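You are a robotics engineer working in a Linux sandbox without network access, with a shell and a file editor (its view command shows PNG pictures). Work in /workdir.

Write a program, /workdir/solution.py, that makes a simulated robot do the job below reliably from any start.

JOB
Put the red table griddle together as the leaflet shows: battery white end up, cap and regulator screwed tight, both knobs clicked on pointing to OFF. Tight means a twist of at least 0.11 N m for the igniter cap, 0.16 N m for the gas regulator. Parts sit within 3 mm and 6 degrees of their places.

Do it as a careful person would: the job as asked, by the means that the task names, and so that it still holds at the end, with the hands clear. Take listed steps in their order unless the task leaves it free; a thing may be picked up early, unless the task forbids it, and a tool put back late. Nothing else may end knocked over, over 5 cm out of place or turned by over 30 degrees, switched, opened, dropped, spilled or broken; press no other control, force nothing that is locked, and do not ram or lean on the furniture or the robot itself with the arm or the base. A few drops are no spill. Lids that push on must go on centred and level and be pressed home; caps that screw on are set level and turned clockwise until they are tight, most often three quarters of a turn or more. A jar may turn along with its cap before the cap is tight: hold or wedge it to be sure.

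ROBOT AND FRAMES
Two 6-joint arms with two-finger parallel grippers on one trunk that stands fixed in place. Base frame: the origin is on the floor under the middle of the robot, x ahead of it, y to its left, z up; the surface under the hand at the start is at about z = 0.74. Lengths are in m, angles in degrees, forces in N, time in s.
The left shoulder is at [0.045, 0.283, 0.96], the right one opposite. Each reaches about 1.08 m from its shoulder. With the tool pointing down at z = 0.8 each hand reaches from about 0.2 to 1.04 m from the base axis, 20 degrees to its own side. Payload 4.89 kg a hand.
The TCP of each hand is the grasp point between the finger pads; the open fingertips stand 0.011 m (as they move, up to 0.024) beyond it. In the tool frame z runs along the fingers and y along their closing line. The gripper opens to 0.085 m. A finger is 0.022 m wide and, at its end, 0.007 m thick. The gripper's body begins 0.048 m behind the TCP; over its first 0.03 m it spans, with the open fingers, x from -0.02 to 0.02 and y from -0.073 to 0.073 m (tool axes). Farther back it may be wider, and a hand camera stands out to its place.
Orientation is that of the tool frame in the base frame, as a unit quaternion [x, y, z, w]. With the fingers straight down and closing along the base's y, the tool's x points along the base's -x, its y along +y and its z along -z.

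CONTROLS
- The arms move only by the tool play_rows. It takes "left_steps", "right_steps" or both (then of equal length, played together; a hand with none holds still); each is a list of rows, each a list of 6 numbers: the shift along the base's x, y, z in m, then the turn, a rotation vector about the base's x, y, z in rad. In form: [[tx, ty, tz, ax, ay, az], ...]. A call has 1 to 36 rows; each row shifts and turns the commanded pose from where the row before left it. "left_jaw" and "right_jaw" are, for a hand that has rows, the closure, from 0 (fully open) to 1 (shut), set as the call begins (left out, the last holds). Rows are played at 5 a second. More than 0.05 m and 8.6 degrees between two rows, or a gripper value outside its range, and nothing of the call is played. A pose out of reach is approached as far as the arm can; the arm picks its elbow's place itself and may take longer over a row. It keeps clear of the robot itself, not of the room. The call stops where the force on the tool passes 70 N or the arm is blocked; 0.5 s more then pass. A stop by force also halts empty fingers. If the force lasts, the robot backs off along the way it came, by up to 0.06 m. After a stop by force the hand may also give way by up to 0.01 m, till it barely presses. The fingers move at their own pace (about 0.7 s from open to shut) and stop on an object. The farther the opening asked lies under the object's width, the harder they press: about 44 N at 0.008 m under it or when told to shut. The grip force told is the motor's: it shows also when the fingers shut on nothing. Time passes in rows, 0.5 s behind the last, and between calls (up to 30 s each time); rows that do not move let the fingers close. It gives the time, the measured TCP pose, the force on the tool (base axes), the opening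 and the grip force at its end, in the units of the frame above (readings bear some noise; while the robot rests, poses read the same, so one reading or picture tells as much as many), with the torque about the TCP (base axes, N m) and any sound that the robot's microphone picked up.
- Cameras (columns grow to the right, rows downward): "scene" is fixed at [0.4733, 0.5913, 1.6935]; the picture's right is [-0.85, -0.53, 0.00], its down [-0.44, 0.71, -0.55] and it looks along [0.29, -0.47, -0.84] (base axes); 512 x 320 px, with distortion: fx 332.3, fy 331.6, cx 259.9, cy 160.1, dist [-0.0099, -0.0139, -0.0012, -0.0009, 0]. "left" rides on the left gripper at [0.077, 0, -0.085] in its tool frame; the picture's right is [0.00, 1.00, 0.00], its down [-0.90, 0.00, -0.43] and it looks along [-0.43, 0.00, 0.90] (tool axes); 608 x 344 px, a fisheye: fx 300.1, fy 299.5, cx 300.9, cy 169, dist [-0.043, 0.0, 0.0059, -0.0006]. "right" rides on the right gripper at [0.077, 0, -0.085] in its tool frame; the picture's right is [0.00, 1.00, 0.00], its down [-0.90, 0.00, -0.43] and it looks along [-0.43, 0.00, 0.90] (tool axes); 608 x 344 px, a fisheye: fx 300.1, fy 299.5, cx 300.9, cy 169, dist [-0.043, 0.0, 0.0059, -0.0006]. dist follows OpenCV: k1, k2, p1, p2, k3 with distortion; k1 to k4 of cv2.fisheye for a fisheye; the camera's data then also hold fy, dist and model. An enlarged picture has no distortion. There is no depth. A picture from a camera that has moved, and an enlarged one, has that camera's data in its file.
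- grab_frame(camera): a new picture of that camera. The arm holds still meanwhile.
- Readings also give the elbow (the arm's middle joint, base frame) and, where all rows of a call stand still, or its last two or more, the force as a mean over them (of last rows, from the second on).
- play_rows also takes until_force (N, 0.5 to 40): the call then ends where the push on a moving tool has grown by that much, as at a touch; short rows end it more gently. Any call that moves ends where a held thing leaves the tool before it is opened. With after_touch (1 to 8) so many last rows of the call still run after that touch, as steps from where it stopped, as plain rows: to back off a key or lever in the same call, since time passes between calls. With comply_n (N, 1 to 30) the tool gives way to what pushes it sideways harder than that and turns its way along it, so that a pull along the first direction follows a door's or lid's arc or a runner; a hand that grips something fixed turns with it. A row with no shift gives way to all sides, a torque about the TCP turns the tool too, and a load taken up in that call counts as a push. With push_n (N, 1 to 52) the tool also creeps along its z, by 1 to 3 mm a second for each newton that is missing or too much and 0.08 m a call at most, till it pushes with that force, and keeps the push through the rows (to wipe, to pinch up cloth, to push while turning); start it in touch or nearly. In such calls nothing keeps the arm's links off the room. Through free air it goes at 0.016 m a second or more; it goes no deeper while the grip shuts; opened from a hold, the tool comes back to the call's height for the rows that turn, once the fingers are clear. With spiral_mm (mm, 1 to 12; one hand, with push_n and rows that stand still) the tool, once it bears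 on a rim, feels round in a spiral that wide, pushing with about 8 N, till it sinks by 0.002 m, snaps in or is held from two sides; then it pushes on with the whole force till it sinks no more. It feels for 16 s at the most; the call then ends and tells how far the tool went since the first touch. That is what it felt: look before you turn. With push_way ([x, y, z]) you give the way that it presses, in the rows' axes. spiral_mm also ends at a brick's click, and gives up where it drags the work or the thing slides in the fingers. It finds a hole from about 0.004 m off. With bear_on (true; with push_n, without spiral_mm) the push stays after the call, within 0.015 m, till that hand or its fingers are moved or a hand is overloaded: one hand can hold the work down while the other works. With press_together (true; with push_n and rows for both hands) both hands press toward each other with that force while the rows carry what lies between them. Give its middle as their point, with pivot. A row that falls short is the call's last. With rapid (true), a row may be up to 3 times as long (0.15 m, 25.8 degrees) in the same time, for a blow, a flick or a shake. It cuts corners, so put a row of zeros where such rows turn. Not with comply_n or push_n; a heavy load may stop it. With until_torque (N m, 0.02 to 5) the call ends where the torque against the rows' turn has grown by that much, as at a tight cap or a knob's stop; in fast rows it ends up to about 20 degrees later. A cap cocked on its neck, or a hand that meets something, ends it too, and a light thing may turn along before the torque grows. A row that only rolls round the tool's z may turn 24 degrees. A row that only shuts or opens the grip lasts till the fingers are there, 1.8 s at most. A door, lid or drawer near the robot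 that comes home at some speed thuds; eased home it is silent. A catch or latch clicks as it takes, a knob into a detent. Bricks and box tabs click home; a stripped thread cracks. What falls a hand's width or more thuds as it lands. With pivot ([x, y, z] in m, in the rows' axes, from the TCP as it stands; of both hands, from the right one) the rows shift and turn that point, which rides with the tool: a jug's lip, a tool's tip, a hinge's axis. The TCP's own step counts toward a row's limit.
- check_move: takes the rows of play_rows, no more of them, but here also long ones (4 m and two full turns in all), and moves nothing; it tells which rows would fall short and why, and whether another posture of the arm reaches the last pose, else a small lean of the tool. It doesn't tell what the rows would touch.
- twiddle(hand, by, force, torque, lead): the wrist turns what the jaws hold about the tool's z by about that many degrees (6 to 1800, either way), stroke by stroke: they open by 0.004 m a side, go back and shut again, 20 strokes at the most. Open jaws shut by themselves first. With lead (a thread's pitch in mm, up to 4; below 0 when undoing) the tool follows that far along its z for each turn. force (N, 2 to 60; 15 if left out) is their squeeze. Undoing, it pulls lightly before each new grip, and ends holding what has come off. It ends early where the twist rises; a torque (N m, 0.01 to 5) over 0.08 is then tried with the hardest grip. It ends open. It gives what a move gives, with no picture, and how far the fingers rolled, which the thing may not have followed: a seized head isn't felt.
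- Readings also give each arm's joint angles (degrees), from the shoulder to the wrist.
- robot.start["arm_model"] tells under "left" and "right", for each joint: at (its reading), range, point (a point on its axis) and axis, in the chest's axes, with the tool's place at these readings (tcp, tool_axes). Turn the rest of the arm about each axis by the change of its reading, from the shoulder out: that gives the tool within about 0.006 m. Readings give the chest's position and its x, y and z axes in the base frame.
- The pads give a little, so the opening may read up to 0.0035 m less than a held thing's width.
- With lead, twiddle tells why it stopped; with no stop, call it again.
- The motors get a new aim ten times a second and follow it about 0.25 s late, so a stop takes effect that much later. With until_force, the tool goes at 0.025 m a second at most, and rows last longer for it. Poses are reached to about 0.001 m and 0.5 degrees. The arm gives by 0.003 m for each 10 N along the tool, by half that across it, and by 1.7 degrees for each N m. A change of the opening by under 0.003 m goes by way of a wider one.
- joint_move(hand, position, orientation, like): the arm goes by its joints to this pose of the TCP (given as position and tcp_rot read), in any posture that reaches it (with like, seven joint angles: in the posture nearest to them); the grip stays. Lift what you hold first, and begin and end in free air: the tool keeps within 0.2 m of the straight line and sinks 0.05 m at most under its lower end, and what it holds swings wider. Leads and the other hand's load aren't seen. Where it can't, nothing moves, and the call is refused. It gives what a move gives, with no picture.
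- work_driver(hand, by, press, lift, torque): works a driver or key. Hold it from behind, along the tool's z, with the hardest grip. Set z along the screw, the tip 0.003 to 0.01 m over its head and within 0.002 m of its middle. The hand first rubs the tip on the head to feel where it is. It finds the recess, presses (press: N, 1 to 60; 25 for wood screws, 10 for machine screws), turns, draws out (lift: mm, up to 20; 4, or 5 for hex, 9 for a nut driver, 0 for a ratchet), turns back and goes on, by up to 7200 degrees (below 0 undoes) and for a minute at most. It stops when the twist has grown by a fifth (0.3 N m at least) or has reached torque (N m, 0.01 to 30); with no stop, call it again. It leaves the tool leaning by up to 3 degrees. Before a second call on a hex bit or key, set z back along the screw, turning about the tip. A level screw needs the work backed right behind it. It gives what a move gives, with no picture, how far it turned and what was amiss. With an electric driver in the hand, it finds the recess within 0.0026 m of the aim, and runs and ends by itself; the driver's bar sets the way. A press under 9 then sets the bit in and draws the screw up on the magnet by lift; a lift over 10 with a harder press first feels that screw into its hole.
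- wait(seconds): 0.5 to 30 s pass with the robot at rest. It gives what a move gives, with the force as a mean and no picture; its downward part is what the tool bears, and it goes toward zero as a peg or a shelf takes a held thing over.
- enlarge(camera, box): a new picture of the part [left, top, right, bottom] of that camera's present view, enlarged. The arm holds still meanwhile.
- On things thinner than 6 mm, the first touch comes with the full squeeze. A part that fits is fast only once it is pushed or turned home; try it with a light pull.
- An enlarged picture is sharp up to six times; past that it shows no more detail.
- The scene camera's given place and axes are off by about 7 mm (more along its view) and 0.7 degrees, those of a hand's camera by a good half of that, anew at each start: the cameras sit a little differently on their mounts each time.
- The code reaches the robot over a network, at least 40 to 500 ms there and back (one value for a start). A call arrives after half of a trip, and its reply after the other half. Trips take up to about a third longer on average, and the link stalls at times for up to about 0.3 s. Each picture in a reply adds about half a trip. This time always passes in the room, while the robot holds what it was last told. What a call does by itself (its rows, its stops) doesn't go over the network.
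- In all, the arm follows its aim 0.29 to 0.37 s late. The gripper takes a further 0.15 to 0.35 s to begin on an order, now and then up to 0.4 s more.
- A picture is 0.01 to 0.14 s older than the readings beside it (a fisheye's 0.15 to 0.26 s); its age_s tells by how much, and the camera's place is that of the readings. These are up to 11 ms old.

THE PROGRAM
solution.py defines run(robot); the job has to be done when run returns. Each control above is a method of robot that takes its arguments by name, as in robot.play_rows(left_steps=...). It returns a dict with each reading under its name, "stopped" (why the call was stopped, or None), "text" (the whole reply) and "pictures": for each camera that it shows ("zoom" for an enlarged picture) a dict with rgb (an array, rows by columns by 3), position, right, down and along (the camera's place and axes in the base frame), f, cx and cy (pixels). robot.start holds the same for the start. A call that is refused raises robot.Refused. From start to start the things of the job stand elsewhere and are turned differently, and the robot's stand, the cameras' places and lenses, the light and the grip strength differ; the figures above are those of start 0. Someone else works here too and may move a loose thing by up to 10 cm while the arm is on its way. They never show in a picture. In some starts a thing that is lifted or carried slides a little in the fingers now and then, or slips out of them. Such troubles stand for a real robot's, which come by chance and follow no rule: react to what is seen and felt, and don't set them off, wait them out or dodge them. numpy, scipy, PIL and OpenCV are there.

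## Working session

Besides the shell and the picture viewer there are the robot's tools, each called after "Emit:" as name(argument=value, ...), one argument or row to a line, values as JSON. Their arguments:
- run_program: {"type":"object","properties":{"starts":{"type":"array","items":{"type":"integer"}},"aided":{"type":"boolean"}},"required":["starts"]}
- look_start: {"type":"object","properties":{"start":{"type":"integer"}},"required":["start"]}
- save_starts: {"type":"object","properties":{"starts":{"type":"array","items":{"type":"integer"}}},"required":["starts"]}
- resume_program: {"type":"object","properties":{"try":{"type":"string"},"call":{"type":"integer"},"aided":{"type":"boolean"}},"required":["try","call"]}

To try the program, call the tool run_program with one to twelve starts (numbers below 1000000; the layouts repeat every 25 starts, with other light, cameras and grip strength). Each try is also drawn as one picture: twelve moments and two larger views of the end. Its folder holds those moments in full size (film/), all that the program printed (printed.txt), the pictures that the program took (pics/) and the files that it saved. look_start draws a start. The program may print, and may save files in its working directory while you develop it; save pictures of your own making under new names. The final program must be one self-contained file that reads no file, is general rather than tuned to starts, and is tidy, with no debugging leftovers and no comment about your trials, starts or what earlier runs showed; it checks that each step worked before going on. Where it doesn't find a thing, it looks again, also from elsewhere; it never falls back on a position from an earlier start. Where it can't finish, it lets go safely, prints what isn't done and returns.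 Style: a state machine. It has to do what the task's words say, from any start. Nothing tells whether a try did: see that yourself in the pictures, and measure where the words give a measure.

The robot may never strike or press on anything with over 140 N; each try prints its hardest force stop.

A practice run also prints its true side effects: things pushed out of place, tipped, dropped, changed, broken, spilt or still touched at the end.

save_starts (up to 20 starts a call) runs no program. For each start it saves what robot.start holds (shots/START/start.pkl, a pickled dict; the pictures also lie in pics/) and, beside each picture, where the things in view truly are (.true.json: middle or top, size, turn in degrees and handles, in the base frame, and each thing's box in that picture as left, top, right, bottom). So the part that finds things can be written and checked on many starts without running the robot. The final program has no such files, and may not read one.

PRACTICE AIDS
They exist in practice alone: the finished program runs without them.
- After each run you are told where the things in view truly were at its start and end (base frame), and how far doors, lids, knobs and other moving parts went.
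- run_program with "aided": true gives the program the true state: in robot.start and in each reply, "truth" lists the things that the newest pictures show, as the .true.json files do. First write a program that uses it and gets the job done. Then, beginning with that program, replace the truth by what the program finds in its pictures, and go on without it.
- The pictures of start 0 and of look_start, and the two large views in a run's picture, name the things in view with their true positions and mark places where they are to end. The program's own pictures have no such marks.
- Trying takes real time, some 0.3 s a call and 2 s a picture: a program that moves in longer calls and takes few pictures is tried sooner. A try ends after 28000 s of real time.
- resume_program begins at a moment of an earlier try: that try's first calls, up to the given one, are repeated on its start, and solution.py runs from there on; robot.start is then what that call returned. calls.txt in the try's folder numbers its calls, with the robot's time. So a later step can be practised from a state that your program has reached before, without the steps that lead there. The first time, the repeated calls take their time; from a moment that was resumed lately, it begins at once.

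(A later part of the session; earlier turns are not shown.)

View /workdir/dev/m.png

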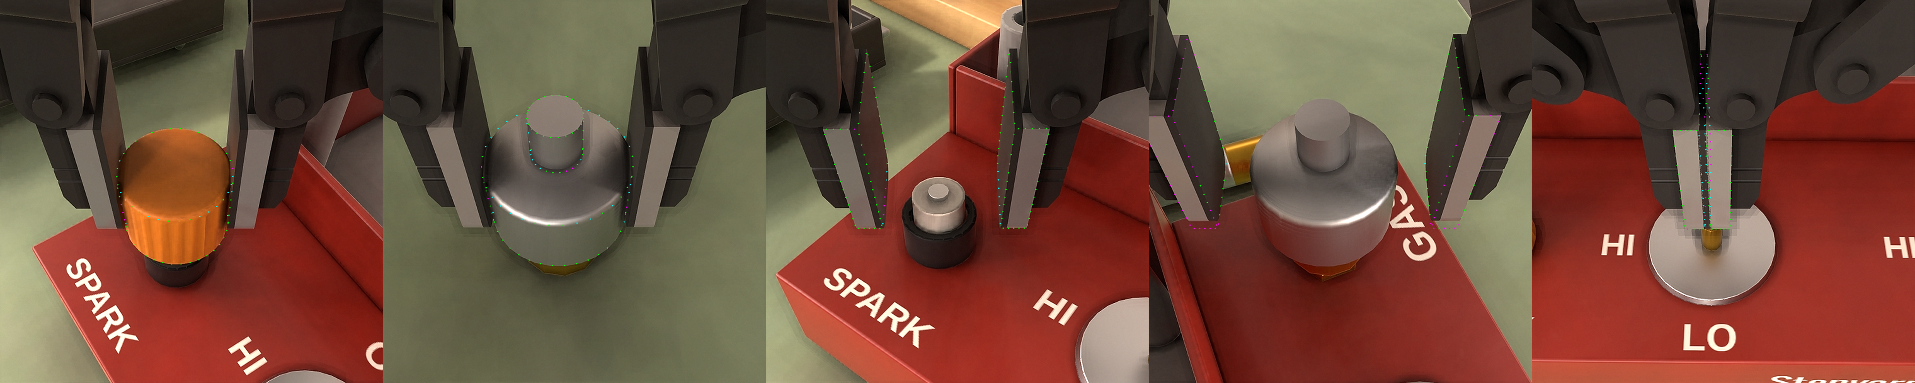

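```bash
cd /workdir && ls && cat dev/base.py && cat dev/exp.py
```

```text
dev
pics
runs
shots
solution.py
start0
import numpy as np, cv2, pickle
from scipy.spatial.transform import Rotation as Rot
DOWN=np.diag([-1.,1,-1])
def rz(d): return Rot.from_euler('z',d,degrees=True).as_matrix()
def ry(d): return Rot.from_euler('y',d,degrees=True).as_matrix()
def rx(d): return Rot.from_euler('x',d,degrees=True).as_matrix()
class Bot:
    def __init__(s,robot):
        s.r=robot; s.last=robot.start; s.n=0
    def pose(s,h):
        return np.array(s.last[h+'_position'],float), Rot.from_quat(s.last[h+'_tcp_rot']).as_matrix()
    def play(s,**k):
        s.last=s.r.play_rows(**k)
        pass
        return s.last
    def go(s,h,p,R=None,jaw=None,step=0.04,**k):
        p0,R0=s.pose(h)
        if R is None: R=R0
        d=np.array(p)-p0; rv=Rot.from_matrix(R@R0.T).as_rotvec()
        n=int(max(1,np.ceil(np.linalg.norm(d)/step),np.ceil(np.degrees(np.linalg.norm(rv))/8)))
        row=list(map(float,np.r_[d,rv]/n))
        while n>0:
            m=min(n,36); n-=m
            a={h+'_steps':[row]*m}
            if jaw is not None: a[h+'_jaw']=jaw
            s.play(**a,**k)
        return s.last
    def save(s,name,pic,extra=None):
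        pickle.dump((pic,extra),open(name+'.pkl','wb'))
        cv2.imwrite(name+'.png',pic['rgb'][...,::-1])
    def grab(s,cam,name):
        r=s.r.grab_frame(camera=cam); s.save(name,r['pictures'][cam],{k:v for k,v in r.items() if k!='pictures'}); return r
    def zoom(s,cam,box,name):
        r=s.r.enlarge(camera=cam,box=[int(b) for b in box]); s.save(name,r['pictures']['zoom'],{k:v for k,v in r.items() if k!='pictures'}); return r
def project(pic,P):
    P=np.atleast_2d(np.array(P,float))-pic['position']
    c=np.stack([P@pic['right'],P@pic['down'],P@pic['along']],1)
    if pic.get('model')=='fisheye':
        r=np.hypot(c[:,0],c[:,1])+1e-12; th=np.arctan2(r,c[:,2]); k=pic['dist']
        td=th*(1+k[0]*th**2+k[1]*th**4+k[2]*th**6+k[3]*th**8)
        x,y=c[:,0]/r*td,c[:,1]/r*td
    else:
        x,y=c[:,0]/c[:,2],c[:,1]/c[:,2]
        if pic.get('model')=='radial':
            k1,k2,p1,p2,k3=pic['dist']; r2=x*x+y*y; g=1+k1*r2+k2*r2**2+k3*r2**3
            x,y=x*g+2*p1*x*y+p2*(r2+2*x*x),y*g+p1*(r2+2*y*y)+2*p2*x*y
    return np.stack([pic['cx']+pic['f']*x,pic['cy']+pic.get('fy',pic['f'])*y],1)
def ray(pic,uv):
    uv=np.atleast_2d(np.array(uv,float))
    x=(uv[:,0]-pic['cx'])/pic['f']; y=(uv[:,1]-pic['cy'])/pic.get('fy',pic['f'])
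    if pic.get('model')=='fisheye':
        td=np.hypot(x,y)+1e-12; th=td.copy(); k=pic['dist']
        for _ in range(10): th=td/(1+k[0]*th**2+k[1]*th**4+k[2]*th**6+k[3]*th**8)
        c=np.stack([x/td*np.sin(th),y/td*np.sin(th),np.cos(th)],1)
    else: c=np.stack([x,y,np.ones_like(x)],1)
    d=c@np.array([pic['right'],pic['down'],pic['along']])
    return d/np.linalg.norm(d,axis=1,keepdims=True)
def onplane(pic,uv,z):
    d=ray(pic,uv); return pic['position']+d*((z-pic['position'][2])/d[:,2])[:,None]
CAM=np.array([0.077,0,-0.085])
def campose(target,dist,pitch=0,yaw=0):
    # TCP pose so that the camera looks at target; pitch 0 = camera straight down
    R=rz(yaw)@ry(25.5-pitch)@DOWN
    along=R@np.array([-0.431,0,0.902])
    return np.array(target)-along*dist-R@CAM,R
class Kin:
    def __init__(s,start,h):
        m=start['arm_model'][h]; keep=[0,1,3,4,5,6]
        C=np.array(start['chest axes']).T; o=np.array(start['chest position'])
        s.at=np.radians(m['at'])[keep]; s.rng=np.radians(m['range'])[keep]
        s.pt=(np.array(m['point'])@C.T+o)[keep]; a=(np.array(m['axis'])@C.T)[keep]; s.ax=a/np.linalg.norm(a,axis=1,keepdims=True)
        s.p=C@m['tcp']+o; s.R=Rot.from_matrix(C@np.array(m['tool_axes']).T).as_matrix()
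    def fk(s,q):
        R=np.eye(3); t=np.zeros(3); A=[];P=[]
        for a,c,d in zip(s.ax,s.pt,q-s.at):
            A.append(R@a); P.append(R@c+t)
            Ri=Rot.from_rotvec(a*d).as_matrix(); t=t+R@(c-Ri@c); R=R@Ri
        return R@s.p+t,R@s.R,np.array(A),np.array(P)
    def ik(s,p,R,q=None):
        q=(s.at if q is None else q).copy()
        for i in range(80):
            p1,R1,A,P=s.fk(q)
            e=np.r_[p-p1,0.3*Rot.from_matrix(R@R1.T).as_rotvec()]
            if np.linalg.norm(e)<1e-4: return q
            J=np.vstack([np.cross(A,p1-P).T,0.3*A.T])
            dq=np.linalg.solve(J.T@J+1e-4*np.eye(6),J.T@e)
            q=np.clip(q+dq*min(1,0.3/np.abs(dq).max()),s.rng[:,0],s.rng[:,1])
        return None
import time
def short(r,h):
    t=[l for l in r['text'].split('\n') if not l.startswith(('left_','right_','chest','clock','left joints','right joints'))]
    return f"t={r['clock']} p={np.round(np.array(r[h+'_position'])*1000,1)} F={r[h+'_wrist_force']} M={r[h+'_moment']} w={r[h+'_gripper_width']} g={r[h+'_gripper_force']} el={r[h+'_joint angles'][3]} {str(t or '')[:230]}"
class X(Bot):
    def fine(s,h,p,R,n=3,tag='',**k):
        for i in range(n):
            s.go(h,p,R,**k); p1,R1=s.pose(h); e=(p1-p)*1000; a=np.degrees(Rot.from_matrix(R1@R.T).as_rotvec())
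            print('  fine',tag,i,np.round(e,2),np.round(a,2))
            if np.linalg.norm(e)<0.3 and np.linalg.norm(a)<0.2: break
    def jaw(s,h,w,rows=1):
        s.play(**{h+'_steps':[[0]*6]*rows,h+'_jaw':float(np.clip(1-w/0.085,0,1))}); print('jaw',w,short(s.last,h))
    def by(s,h,d,n=1,tag='',rot=(0,0,0),**k):
        s.play(**{h+'_steps':[[float(x)/n for x in list(d)+list(rot)]]*n},**k); print(tag,short(s.last,h))
    def call(s,name,h,**k):
        s.last=getattr(s.r,name)(**k); print(name,k,short(s.last,h)); return s.last
def frame(x,y,z,th):
    return lambda a,b,c:(np.array([x,y,z])+rz(th)@np.array([a,b,c],float))/1000
def tcp_for(tip,R,ext=0.0245):
    return tip-R[:,2]*ext
class Y(X):
    def __init__(s,robot):
        super().__init__(robot); s.cmd={h:s.pose(h) for h in ('left','right')}
    def go(s,h,p,R=None,jaw=None,step=0.04,tag=None,**k):
        p0,R0=s.cmd[h]
        if R is None: R=R0
        d=np.array(p)-p0; rv=Rot.from_matrix(R@R0.T).as_rotvec()
        n=int(max(1,np.ceil(np.linalg.norm(d)/step),np.ceil(np.degrees(np.linalg.norm(rv))/8)))
        row=list(map(float,np.r_[d,rv]/n))
        while n>0:
            m=min(n,36); n-=m
            a={h+'_steps':[row]*m}
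            if jaw is not None: a[h+'_jaw']=jaw
            s.play(**a,**k)
        s.cmd[h]=(np.array(p),R) if not s.last['stopped'] else s.pose(h)
        if tag: print(tag,'err',np.round((s.pose(h)[0]-p)*1000,1),short(s.last,h))
    def fine(s,h,p,R,n=4,tag=''):
        s.go(h,p,R); out=[]
        for i in range(n):
            e=s.pose(h)[0]-p; out.append(np.round(e*1000,1))
            if np.linalg.norm(e[:2])<0.0005: break
            if i<n-1: s.go(h,s.cmd[h][0]-0.6*e*[1,1,0],R)
        print('  fine',tag,*out)
    def rel(s,h,d,**k): s.go(h,s.cmd[h][0]+np.array(d)/1000,**k)
    def sync(s,h): s.cmd[h]=s.pose(h)
    def inhand(s,h,name): s.zoom(h,[200,120,400,320],name)
```

```bash
cd /workdir && cat dev/geo.py && cat dev/fitbody.py && cat dev/fitparts.py && cat dev/mont.py dev/mr.py && ls dev runs shots
```

```text
# parametric edge fitting, for measuring the parts only
import sys; sys.path.insert(0,'/workdir/dev')
from base import *
from scipy.optimize import least_squares
from scipy.ndimage import map_coordinates, gaussian_filter1d
def load(f):
    p,e=pickle.load(open(f,'rb')); p=dict(p); p['read']=e; p['name']=f.split('/')[-1][:-4]; return p
def corr(p,x):
    A=np.array([p['right'],p['down'],p['along']]).T
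    U,_,Vt=np.linalg.svd(A); A=U@Vt
    q=dict(p); q['position']=p['position']+A@x[:3]*1e-3; B=A@Rot.from_rotvec(np.array(x[3:6])*1e-3).as_matrix()
    q['right'],q['down'],q['along']=B.T
    if len(x)>6: q['f']=p['f']*(1+x[6]*1e-3)
    return q
class M:
    def __init__(s,eye): s.P=[];s.T=[];s.N=[];s.box=[];s.cyl=[];s.eye=eye
    def line(s,name,a,b,n=12):
        a=np.array(a,float);b=np.array(b,float); t=(np.arange(n)+.5)/n
        s.P.append(a+t[:,None]*(b-a)); s.T.append(np.tile((b-a)/np.linalg.norm(b-a),(n,1))); s.N+=[name]*n
    def rect(s,name,x0,x1,y0,y1,z,nx=12,ny=12,sides='fblr'):
        if 'f' in sides: s.line(name+'f',(x0,y0,z),(x0,y1,z),ny)
        if 'b' in sides: s.line(name+'b',(x1,y0,z),(x1,y1,z),ny)
        if 'r' in sides: s.line(name+'r',(x0,y0,z),(x1,y0,z),nx)
        if 'l' in sides: s.line(name+'l',(x0,y1,z),(x1,y1,z),nx)
    def circ(s,name,c,r,n=24,ax=2,a0=0,a1=360):
        a=np.radians(a0+(np.arange(n)+.5)/n*(a1-a0)); e=np.eye(3); u,v=e[(ax+1)%3],e[(ax+2)%3]
        s.P.append(np.array(c)+r*(np.cos(a)[:,None]*u+np.sin(a)[:,None]*v)); s.T.append(-np.sin(a)[:,None]*u+np.cos(a)[:,None]*v); s.N+=[name]*n
    def sil(s,name,c0,c1,r0,r1=None,n=6):
        r1=r0 if r1 is None else r1
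        c0=np.array(c0,float);c1=np.array(c1,float); L=np.linalg.norm(c1-c0); a=(c1-c0)/L
        d=s.eye-c0; h=d@a; d=d-h*a; D=np.linalg.norm(d); u=d/D; v=np.cross(a,u)
        co=np.clip((r0+(r1-r0)*h/L)/D,-1,1); si=np.sqrt(1-co*co)
        for sg in (1,-1):
            w=co*u+sg*si*v; s.line(name,c0+r0*w,c1+r1*w,n)
    def solid(s,x0,x1,y0,y1,z0,z1): s.box.append((np.minimum([x0,y0,z0],[x1,y1,z1]),np.maximum([x0,y0,z0],[x1,y1,z1])))
    def rod(s,c,r,z0,z1,ax=2): s.cyl.append((np.array(c,float),r,z0,z1,ax))
    def done(s): s.P=np.concatenate(s.P); s.T=np.concatenate(s.T); s.N=np.array(s.N); return s
def hidden(P,eye,box,cyl,m=0.4):
    D=eye-P; D/=np.linalg.norm(D,axis=1,keepdims=True); D=np.where(np.abs(D)<1e-9,1e-9,D); h=np.zeros(len(P),bool)
    for lo,hi in box:
        a=(lo+m-P)/D;b=(hi-m-P)/D; t0=np.minimum(a,b).max(1);t1=np.maximum(a,b).min(1); h|=(t1>np.maximum(t0,0))
    for c,r,z0,z1,ax in cyl:
        i=[(ax+1)%3,(ax+2)%3]; o=P[:,i]-c; d=D[:,i]; A=(d*d).sum(1);B=(o*d).sum(1);C=(o*o).sum(1)-(r-m)**2
        q=B*B-A*C; sq=np.sqrt(np.maximum(q,0)); a=(z0+m-P[:,ax])/D[:,ax];b=(z1-m-P[:,ax])/D[:,ax]
        t0=np.maximum((-B-sq)/A,np.minimum(a,b));t1=np.minimum((-B+sq)/A,np.maximum(a,b)); h|=(q>0)&(t1>np.maximum(t0,0))
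    return h
def feat(p):
    if 'feat' not in p:
        f=cv2.GaussianBlur(p['rgb'].astype(np.float32),(0,0),0.6); R,G,B=f[...,0],f[...,1],f[...,2]
        p['feat']=np.dstack([(R+G+B)/3,1.5*(R-G),1.5*((R+G)/2-B)])
    return p['feat']
def search(p,uv,n,W):
    s=np.arange(-W-2,W+2.01,0.5); t=np.stack([-n[:,1],n[:,0]],1); F=feat(p); prof=0
    for k in (-1.5,0,1.5):
        q=(uv[:,None]+s[None,:,None]*n[:,None]+k*t[:,None]).astype(np.float32)
        prof=prof+cv2.remap(F,q[...,0],q[...,1],cv2.INTER_LINEAR,borderMode=cv2.BORDER_REPLICATE)/3
    g=np.linalg.norm(gaussian_filter1d(prof,1.2,axis=1,order=1),axis=2)*2
    pk=(g[:,1:-1]>=g[:,:-2])&(g[:,1:-1]>g[:,2:])&(np.abs(s[1:-1])<=W)
    sc=np.where(pk,g[:,1:-1]*np.exp(-0.5*(s[1:-1]/(0.7*W))**2),0); i=sc.argmax(1)+1; r=np.arange(len(i))
    a,b,c=g[r,i-1],g[r,i],g[r,i+1]; return s[i]+0.25*(a-c)/np.minimum(a-2*b+c,-1e-6),np.where(sc.max(1)>0,b,0)
def fit(views,model,par,free,Ws=(5,4,3,2,2,2),prior={},show=None,mask=None):
    # views: list of (pic, camera key); par: dict incl. X,Y,Z(mm),TH(deg), cam params key+'0..5'
    def geom(par,p,ck):
        q=corr(p,[par[ck+str(i)] for i in range(6)]+[par.get(ck+'6',0)]); R=rz(par['TH'])@ry(par.get('RY',0))@rx(par.get('RX',0)); o=np.array([par['X'],par['Y'],par['Z']])
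        eye=R.T@(q['position']*1000-o); m=model(par,M(eye)).done()
        return m,project(q,(m.P@R.T+o)/1000),project(q,((m.P+0.1*m.T)@R.T+o)/1000)
    for W in Ws:
        obs=[]
        for p,ck in views:
            feat(p); m,uv,uv2=geom(par,p,ck); t=uv2-uv; L=np.linalg.norm(t,axis=1); t/=L[:,None]+1e-12; n=np.stack([t[:,1],-t[:,0]],1)
            H,Wd=p['rgb'].shape[:2]
            ok=~hidden(m.P,m.eye,m.box,m.cyl)&(uv.min(1)>6)&(uv[:,0]<Wd-7)&(uv[:,1]<H-7)&(L>0.35*np.median(L))
            q=np.stack([(uv[:,0]-p['cx'])/p['f'],(uv[:,1]-p['cy'])/p['f']],1)
            ok&=~((q[:,1]>0.14)&(np.abs(q[:,0])>0.28))
            o,g=search(p,uv,n,W); ok&=g>2.0
            obs.append((ok,uv+o[:,None]*n,n,np.minimum(g/8,1),m.N,uv))
        def res(x):
            q=dict(par); q.update(zip(free,x)); r=[]
            for (p,ck),(ok,tg,n,w,_,_) in zip(views,obs):
                r.append((((geom(q,p,ck)[1]-tg)*n).sum(1)*w)[ok])
            r.append([(q[k]-v)/s for k,(v,s) in prior.items()]); r.append([(q[k]-par[k])*0.05 for k in free])
            return np.concatenate(r)
        if not free: break
        x=np.array([par[k] for k in free],float); r=res(x); J=np.stack([(res(x+0.01*e)-r)/0.01 for e in np.eye(len(x))],1); dx=np.zeros(len(x))
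        for _ in range(15):
            e=r+J@dx; w=1/(1+(e/(0.25*W))**2); w[-len(free)-len(prior):]=1; A=J.T@(J*w[:,None]); dx=-np.linalg.solve(A,J.T@(w*r))
        par.update(zip(free,x+dx)); e=res(x+dx); sd=dict(zip(free,np.sqrt(np.diag(np.linalg.inv(A)))*0.5))
    if free:
        print('n',len(e),'median',np.median(np.abs(e)))
        print('  '.join(f'{k}={par[k]:.2f}({sd[k]:.2f})' for k in free))
    ims=[]
    for (p,ck),(ok,tg,n,w,N,_) in zip(views,obs):
        m,uv,_=geom(par,p,ck); vis=~hidden(m.P,m.eye,m.box,m.cyl); S=1.5
        im=cv2.resize(np.clip(p['rgb'][...,::-1]*1.4,0,255).astype(np.uint8),None,fx=S,fy=S,interpolation=cv2.INTER_CUBIC); e=((uv-tg)*n).sum(1)
        for u,o,v,ee in zip(uv,ok,vis,e):
            if v and np.abs(u).max()<2000: cv2.circle(im,tuple((((u+.5)*S-.5)*16).astype(int)),16,(0,255,0) if o and abs(ee)<1 else (255,255,0) if o else (255,0,255),-1,cv2.LINE_AA,4)
        ims.append(im[::-1,::-1].copy())
        if show=='stat': print(p['name'],ok.sum(),np.round(np.median(np.abs(e[ok])),2))
    return ims
from geo import *
from mont import mont
import glob,json
def body(p,m):
    g=lambda *k:[p[x] for x in k]
    a,b,h,t,pf,ph,zb,zf=g('a','b','h','t','pf','ph','zb','zf')
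    m.rect('top',-a,a,-b,b,h,20,30); m.rect('in',-a+t,a-t,-b+t,b-t,h,20,30); m.rect('floor',-a+t,a-t,-b+t,b-t,zf,20,30)
    m.rect('panel',pf,-a,-b,b,ph,12,30); m.rect('foot',pf,-a,-b,b,zb,12,30,'flr')
    for s in (1,-1):
        m.line('v',(pf,s*b,zb),(pf,s*b,ph),5); m.line('v',(a,s*b,zf),(a,s*b,h),6)
        m.solid(-a,a,s*b,s*(b-t),zb,h); m.solid(s*a,s*(a-t),-b,b,zb,h)
        for u in (1,-1):
            c=np.array([u*p['px'],s*p['py']]); m.circ('post',(*c,p['pz']),p['pr']); m.circ('hole',(*c,p['pz']),p['pri'],16); m.sil('ps',(*c,zf),(*c,p['pz']),p['pr']); m.rod(c,p['pr'],zf,p['pz'])
            c=np.array([u*p['nx'],s*p['ny']]); m.rect('blk',c[0]-p['bx'],c[0]+p['bx'],c[1]-p['by'],c[1]+p['by'],p['bz'],5,5); m.solid(c[0]-p['bx'],c[0]+p['bx'],c[1]-p['by'],c[1]+p['by'],zf,p['bz'])
            k='B' if u>0 else 'F'
            m.sil('pin',(*c,p['bz']+1),(*c,p['nz']-4),p['nr'+k],n=3); m.circ('pintop',(*c,p['nz']),p['nt'+k],8); m.rod(c,p['nr'+k],p['bz'],p['nz']-3)
        c=np.array([p['dx'],s*p['dy']]); m.circ('dial',(*c,p['dz']),p['dr'],36); m.sil('stem',(*c,p['dz']+1),(*c,p['sz']-2),p['sr'],n=4); m.circ('stemtop',(*c,p['sz']),p['st'],8); m.rod(c,p['sr'],p['dz'],p['sz']-2)
        y0,y1,y2=s*p['s0'],s*p['s1'],s*p['s2']
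        m.rect('so',-p['sx'],p['sx'],min(s*b,y2),max(s*b,y2),p['sh'],16,2,'fb'+('l' if s>0 else 'r')); m.rect('si',-p['sxi'],p['sxi'],min(y0,y1),max(y0,y1),p['sh'],16,2)
        m.line('sb',(-p['sx'],y2,p['sl']),(p['sx'],y2,p['sl'])); m.solid(-p['sx'],p['sx'],s*b,y2,p['sl'],p['sh'])
    m.rect('ko',a,p['s2']-b+a,p['ky']-p['sx']-30,p['ky']+p['sx']+30,p['sh'],2,20,'blr'); m.rect('ki',p['s0']-b+a,p['s1']-b+a,p['ky']-p['sxi']-30,p['ky']+p['sxi']+30,p['sh'],2,20)
    m.solid(pf,-a,-b,b,zb,ph)
    c=np.array([p['kx'],p['ey']]); m.circ('neck',(*c,p['ez']),p['er']); m.circ('necki',(*c,p['ez']),p['eri']); m.sil('ns',(*c,ph),(*c,p['ez']),p['er'],n=4); m.circ('neckb',(*c,ph),p['er']); m.rod(c,p['er'],ph,p['ez'])
    c=np.array([p['gx'],p['gy']]); m.circ('stud',(*c,p['gz']),p['gt'],12); m.sil('gs',(*c,p['hz']),(*c,p['gz']-2),p['gr'],n=4); m.rod(c,p['gr'],ph,p['gz']-1)
    for k in range(6):
        a0,a1=np.radians(60*k),np.radians(60*k+60); m.line('hex',(*(c+p['hr']*np.array([np.cos(a0),np.sin(a0)])),p['hz']),(*(c+p['hr']*np.array([np.cos(a1),np.sin(a1)])),p['hz']),4)
    m.rect('cup',a,p['cx'],p['cy0'],p['cy1'],p['cz'],8,8,'blr'); m.rect('cupi',p['cx0'],p['cx']-p['ct'],p['cy0']+p['ct'],p['cy1']-p['ct'],p['cz'],8,8,'blr')
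    return m
par=dict(X=852,Y=78,Z=741.5,TH=3.25,a=90,b=139,h=70,t=3,pf=-169.5,ph=45.5,zb=8,zf=12,px=72,py=121.3,pz=82,pr=9.5,pri=5.3,nx=72,ny=60,bx=11,by=13,bz=32,nz=43,nrF=4,nrB=2.5,ntF=2.5,ntB=1.3,
 dx=-133,dy=43,dz=47,dr=20.5,sz=60,sr=3,st=2,s0=141,s1=146,s2=149,sx=65,sxi=62,sh=57,sl=28,ky=28,kx=-133,ey=109,ez=59.5,er=11.3,eri=8.5,gx=-133,gy=-109,gz=61,gt=4.5,gr=5.5,hz=49,hr=12,cx=146,cy0=-130,cy1=-72,cz=36.5,cx0=93,ct=4)
for k,v in zip('RL',[[-5.27,-1.53,-1.24,-2.27,10.17,2.11],[-0.74,2.51,0.69,4.18,-9.99,-5.89]]):
    for i in range(6): par[k+str(i)]=v[i]
if __name__=='__main__':
    views=[(load(f),f.split('body')[1][0]) for f in sorted(glob.glob('/workdir/runs/005_start0/body*.pkl'))]
    cam=[k+str(i) for k in 'RL' for i in range(6)]
    free=[k for k in par if k not in ('pz','cx0')]
    ims=fit(views,body,par,free,Ws=(6,5,4,3,2.5,2.5,2),show='stat')
    json.dump(par,open('/workdir/dev/body.json','w'))
    for (p,_),im in zip(views,ims): cv2.imwrite('/workdir/dev/o_'+p['name']+'.png',im)
from geo import *
from mont import mont
import glob,json
d='/workdir/runs/005_start0/'
C={}
for k,v in zip('RL',[[-4.0,-2.22,-0.28,0.47,4.16,0.83],[-1.79,1.45,2.0,-2.17,-5.62,0.68]]):
    for i in range(6): C[k+str(i)]=v[i]
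def burner(p,m):
    for s,k in ((1,'B'),(-1,'F')):
        m.rect('tab',min(s*p['t0'],s*p['t1']),max(s*p['t0'],s*p['t1']),-p['w'],p['w'],p['tz'],6,8,'lr'+('b' if s>0 else 'f')); m.circ('h',(s*p['hx'],0,p['tz']),p['r'+k],16)
    m.sil('tube',(-58,0,p['z']),(58,0,p['z']),p['r'],n=20); m.circ('br',(p['bx'],0,p['z']),p['r'],16,ax=0); m.rod((0,p['z']),p['r'],-62,62,ax=0); return m
def knob(p,m):
    m.circ('b',(0,0,0.3),p['r'],36); m.circ('t',(0,0,p['h']),p['rt'],36); m.sil('s',(0,0,0),(0,0,p['h2']),p['r'],n=6); m.circ('sh',(0,0,p['h2']),p['r'],36); m.rod((0,0),p['r'],0,p['h2']); m.rod((0,0),p['rt'],0,p['h'])
    m.rect('p',p['p0'],p['p1'],-p['pw'],p['pw'],20,8,3); return m
def cap(p,m):
    m.circ('b',(0,0,0.3),p['r'],36); m.circ('t',(0,0,p['h']),p['rt'],36); m.sil('s',(0,0,0),(0,0,p['h']),p['r'],n=6); m.rod((0,0),p['r'],0,p['h']); return m
def reg(p,m):
    m.circ('t',(0,0,p['h']),p['rt'],24); m.sil('s',(0,0,p['h1']),(0,0,p['h']),p['rt'],n=4); m.circ('t',(0,0,p['h1']),p['rt'],24); m.rod((0,0),p['rt'],0,p['h'])
    m.circ('t',(0,0,p['h2']),p['r'],36); m.circ('t',(0,0,p['h3']),p['r'],36); m.sil('s',(0,0,p['h3']),(0,0,p['h2']),p['r']); m.rod((0,0),p['r'],p['h3'],p['h2']); m.rod((0,0),12,p['h3'],p['h2']+2)
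    m.circ('t',(0,0,0.3),p['rn'],24); m.sil('s',(0,0,0),(0,0,p['h3']),p['rn']); m.rod((0,0),p['rn'],0,p['h3']); return m
def batt(p,m):
    m.circ('t',(0,0,p['h']),p['r'],24); m.circ('t',(0,0,p['hw']),p['r'],24); m.sil('s',(0,0,22),(0,0,p['h']),p['r'],n=12); m.rod((0,0),p['r'],6,p['h']); m.circ('n',(0,0,p['hn']),p['rn'],12); return m
def holder(p,m):
    m.rect('t',-p['a'],p['a'],-p['a'],p['a'],p['h']); m.rect('b',-p['a'],p['a'],-p['a'],p['a'],0.3); m.solid(-p['a'],p['a'],-p['a'],p['a'],0,p['h']); m.rod((0,0),7,6,55); m.circ('h',(0,0,p['h']),p['r']); return m
def cup(p,m):
    a,b,t,c=p['a'],p['b'],p['t'],5
    for A,B,z in ((a,b,p['h']),(a-t,b-t,p['h']),(p['a0'],p['b0'],0.5)):
        for s in (1,-1): m.line('e',(s*A,-B+c,z),(s*A,B-c,z)); m.line('e',(-A+c,s*B,z),(A-c,s*B,z))
    m.solid(-p['a0'],p['a0'],-p['b0'],p['b0'],0,p['h']-1); return m
def block(p,m):
    m.rect('t',-p['a'],p['a'],-p['b'],p['b'],p['h'],16,24); m.rect('t',-p['a'],p['a'],-p['b'],p['b'],0.3,16,24); m.solid(-p['a'],p['a'],-p['b'],p['b'],0,p['h'])
    for i,L in enumerate((60,60,90)):
        x=p[f'x{i}']; y=p[f'y{i}']; m.rect('g',x-p['t'],x+p['t'],y-L,y+L,p['gh'],2,16); m.solid(x-2,x+2,y-L,y+L,6,p['gh']-1)
    return m
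def plate(p,m):
    a,b,h,t=p['a'],p['b'],p['h'],p['t']
    for s in (1,-1):
        m.line('o',(-a,s*b,h),(a,s*b,h),20); m.line('i',(-a,s*(b-t),h),(a,s*(b-t),h),20); m.line('u',(-a,s*b,p['z0']),(a,s*b,p['z0']),20); m.solid(-a,a,s*b,s*(b-t),p['z0'],h)
        for u in (1,-1): m.line('v',(u*a,s*b,p['z0']),(u*a,s*b,h),5)
    m.line('o',(a,p['g1'],h),(a,b,h),24); m.line('i',(a-t,p['g1'],h),(a-t,b,h),24); m.solid(a-t,a,p['g1'],b,p['z0'],h); m.line('u',(a,-b,p['z0']),(a,b,p['z0']),24)
    m.line('f',(-a,-b,p['hf']),(-a,b,p['hf']),24); m.line('f',(-a+t,-b,p['hf']),(-a+t,b,p['hf']),24);  m.line('u',(-a,-b,p['z0']),(-a,b,p['z0']),24); m.solid(-a,-a+t,-b,b,p['z0'],p['hf'])
    m.solid(-a,a,-b,b,p['z0'],p['zf']); m.rect('sp',p['s0'],p['s1'],p['sy0'],p['sy1'],p['zf'],6,6); return m
def go(model,files,k,par,fixed=('Z',),Ws=(12,8,6,4,3,3)):
    print('==',model.__name__)
    free=[q for q in par if q not in fixed]; par=dict(par,**C)
    return fit([(load(d+f+'.pkl'),k) for f in files],model,par,free,Ws=Ws)
ims=[]
ims+=go(burner,['burner_0','burner_1','burner_2','burner_3'],'R',dict(X=774,Y=-184,Z=739.3,TH=-2,t0=61,t1=83,w=12,tz=2,hx=72,rB=3.6,rF=5.2,z=9,r=9,bx=-38),('Z','t0'))[3:]
ims+=go(knob,['knob_0','knob_1','burner_2','burner_3'],'R',dict(X=787,Y=-247,Z=739.3,TH=4,r=17,rt=15,h=19,h2=15,p0=3,p1=17,pw=2))[1:2]
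ims+=go(cap,['cap_1','burner_2'],'R',dict(X=940,Y=-246,Z=739.3,TH=0,r=14,rt=13.5,h=21),('Z','TH'))[:1]
ims+=go(reg,['reg_1','reg_2','reg_3'],'R',dict(X=937,Y=-322,Z=739.3,TH=0,r=18,rt=6,h=50,h1=39,h2=34,h3=16,rn=11.5),('Z','TH'))[2:]
ims+=go(batt,['batt_1','batt_2','batt_3'],'R',dict(X=899,Y=-191,Z=739.3,TH=0,r=7,h=54.5,hw=40,hn=56,rn=2.6),('Z','TH'))[2:]
go(holder,['batt_1','batt_2','batt_3'],'R',dict(X=899,Y=-191,Z=739.3,TH=-4,a=22,h=20,r=8.5))
ims+=go(cup,['cup_2','cup_3'],'R',dict(X=1000,Y=-213,Z=739.3,TH=0,a=23,b=26,t=2.5,h=40,a0=21,b0=24))[1:]
ims+=go(block,['guard_1','guard_2','guard_3'],'L',dict(X=926,Y=363,Z=740.9,TH=-3,a=55,b=100,h=20,x0=-40,x1=0,x2=40,y0=0,y1=0,y2=0,t=1.5,gh=58),Ws=(7,5,4,3,3))[1:2]
ims+=go(plate,['plate_0','plate_1','plate_2','plate_3','guard_2','guard_3'],'L',dict(X=725,Y=441,Z=740.9,TH=-3,a=90,b=138,h=38,t=3,z0=12,hf=24,zf=18,g1=-85,s0=88,s1=112,sy0=-116,sy1=-88),('Z','g1'),Ws=(8,6,4,3,3))[2:4]
mont(ims,'/workdir/dev/m.png',3,0.7)
import sys,cv2,numpy as np
def mont(files,out,cols=3,scale=1.0,label=True):
    ims=[cv2.imread(f) if isinstance(f,str) else f for f in files]
    ims=[cv2.resize(i,None,fx=scale,fy=scale,interpolation=cv2.INTER_CUBIC) for i in ims]
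    h=max(i.shape[0] for i in ims); w=max(i.shape[1] for i in ims)
    rows=(len(ims)+cols-1)//cols
    o=np.zeros((rows*h,cols*w,3),np.uint8)
    for k,i in enumerate(ims):
        if label and isinstance(files[k],str): cv2.putText(i,files[k][-30:],(3,12),0,0.4,(0,255,255),1)
        o[k//cols*h:k//cols*h+i.shape[0],k%cols*w:k%cols*w+i.shape[1]]=i
    cv2.imwrite(out,o)
if __name__=='__main__':
    mont(sys.argv[4:],sys.argv[1],int(sys.argv[2]),float(sys.argv[3]))
import sys,cv2
from mont import mont
ims=[]
for f in sys.argv[4:]:
    i=cv2.imread(f)[::-1,::-1].copy(); cv2.putText(i,f.split('/')[-1],(3,16),0,0.6,(0,255,255),1); ims.append(i)
mont(ims,sys.argv[1],int(sys.argv[2]),float(sys.argv[3]))
dev:
base.py
body.json
body.png
chk.py
exp.py
fit2.py
fitbody.py
fitparts.py
geo.py
leaf.png
m.png
m2.png
mont.py
mr.py
o_bodyL_0.png
o_bodyL_1.png
o_bodyL_2.png
o_bodyL_3.png
o_bodyL_5.png
o_bodyL_6.png
o_bodyL_7.png
o_bodyL_8.png
o_bodyL_9.png
o_bodyR_0.png
o_bodyR_1.png
o_bodyR_2.png
o_bodyR_3.png
o_bodyR_5.png
o_bodyR_6.png
o_bodyR_8.png
tri.py

runs:
002_start1
003_start0
004_start0
005_start0
006_start0
007_start0
008_start0
009_start0
010_start0
011_start0

shots:
0
1
10
11
2
3
4
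5
6
7
8
9
```

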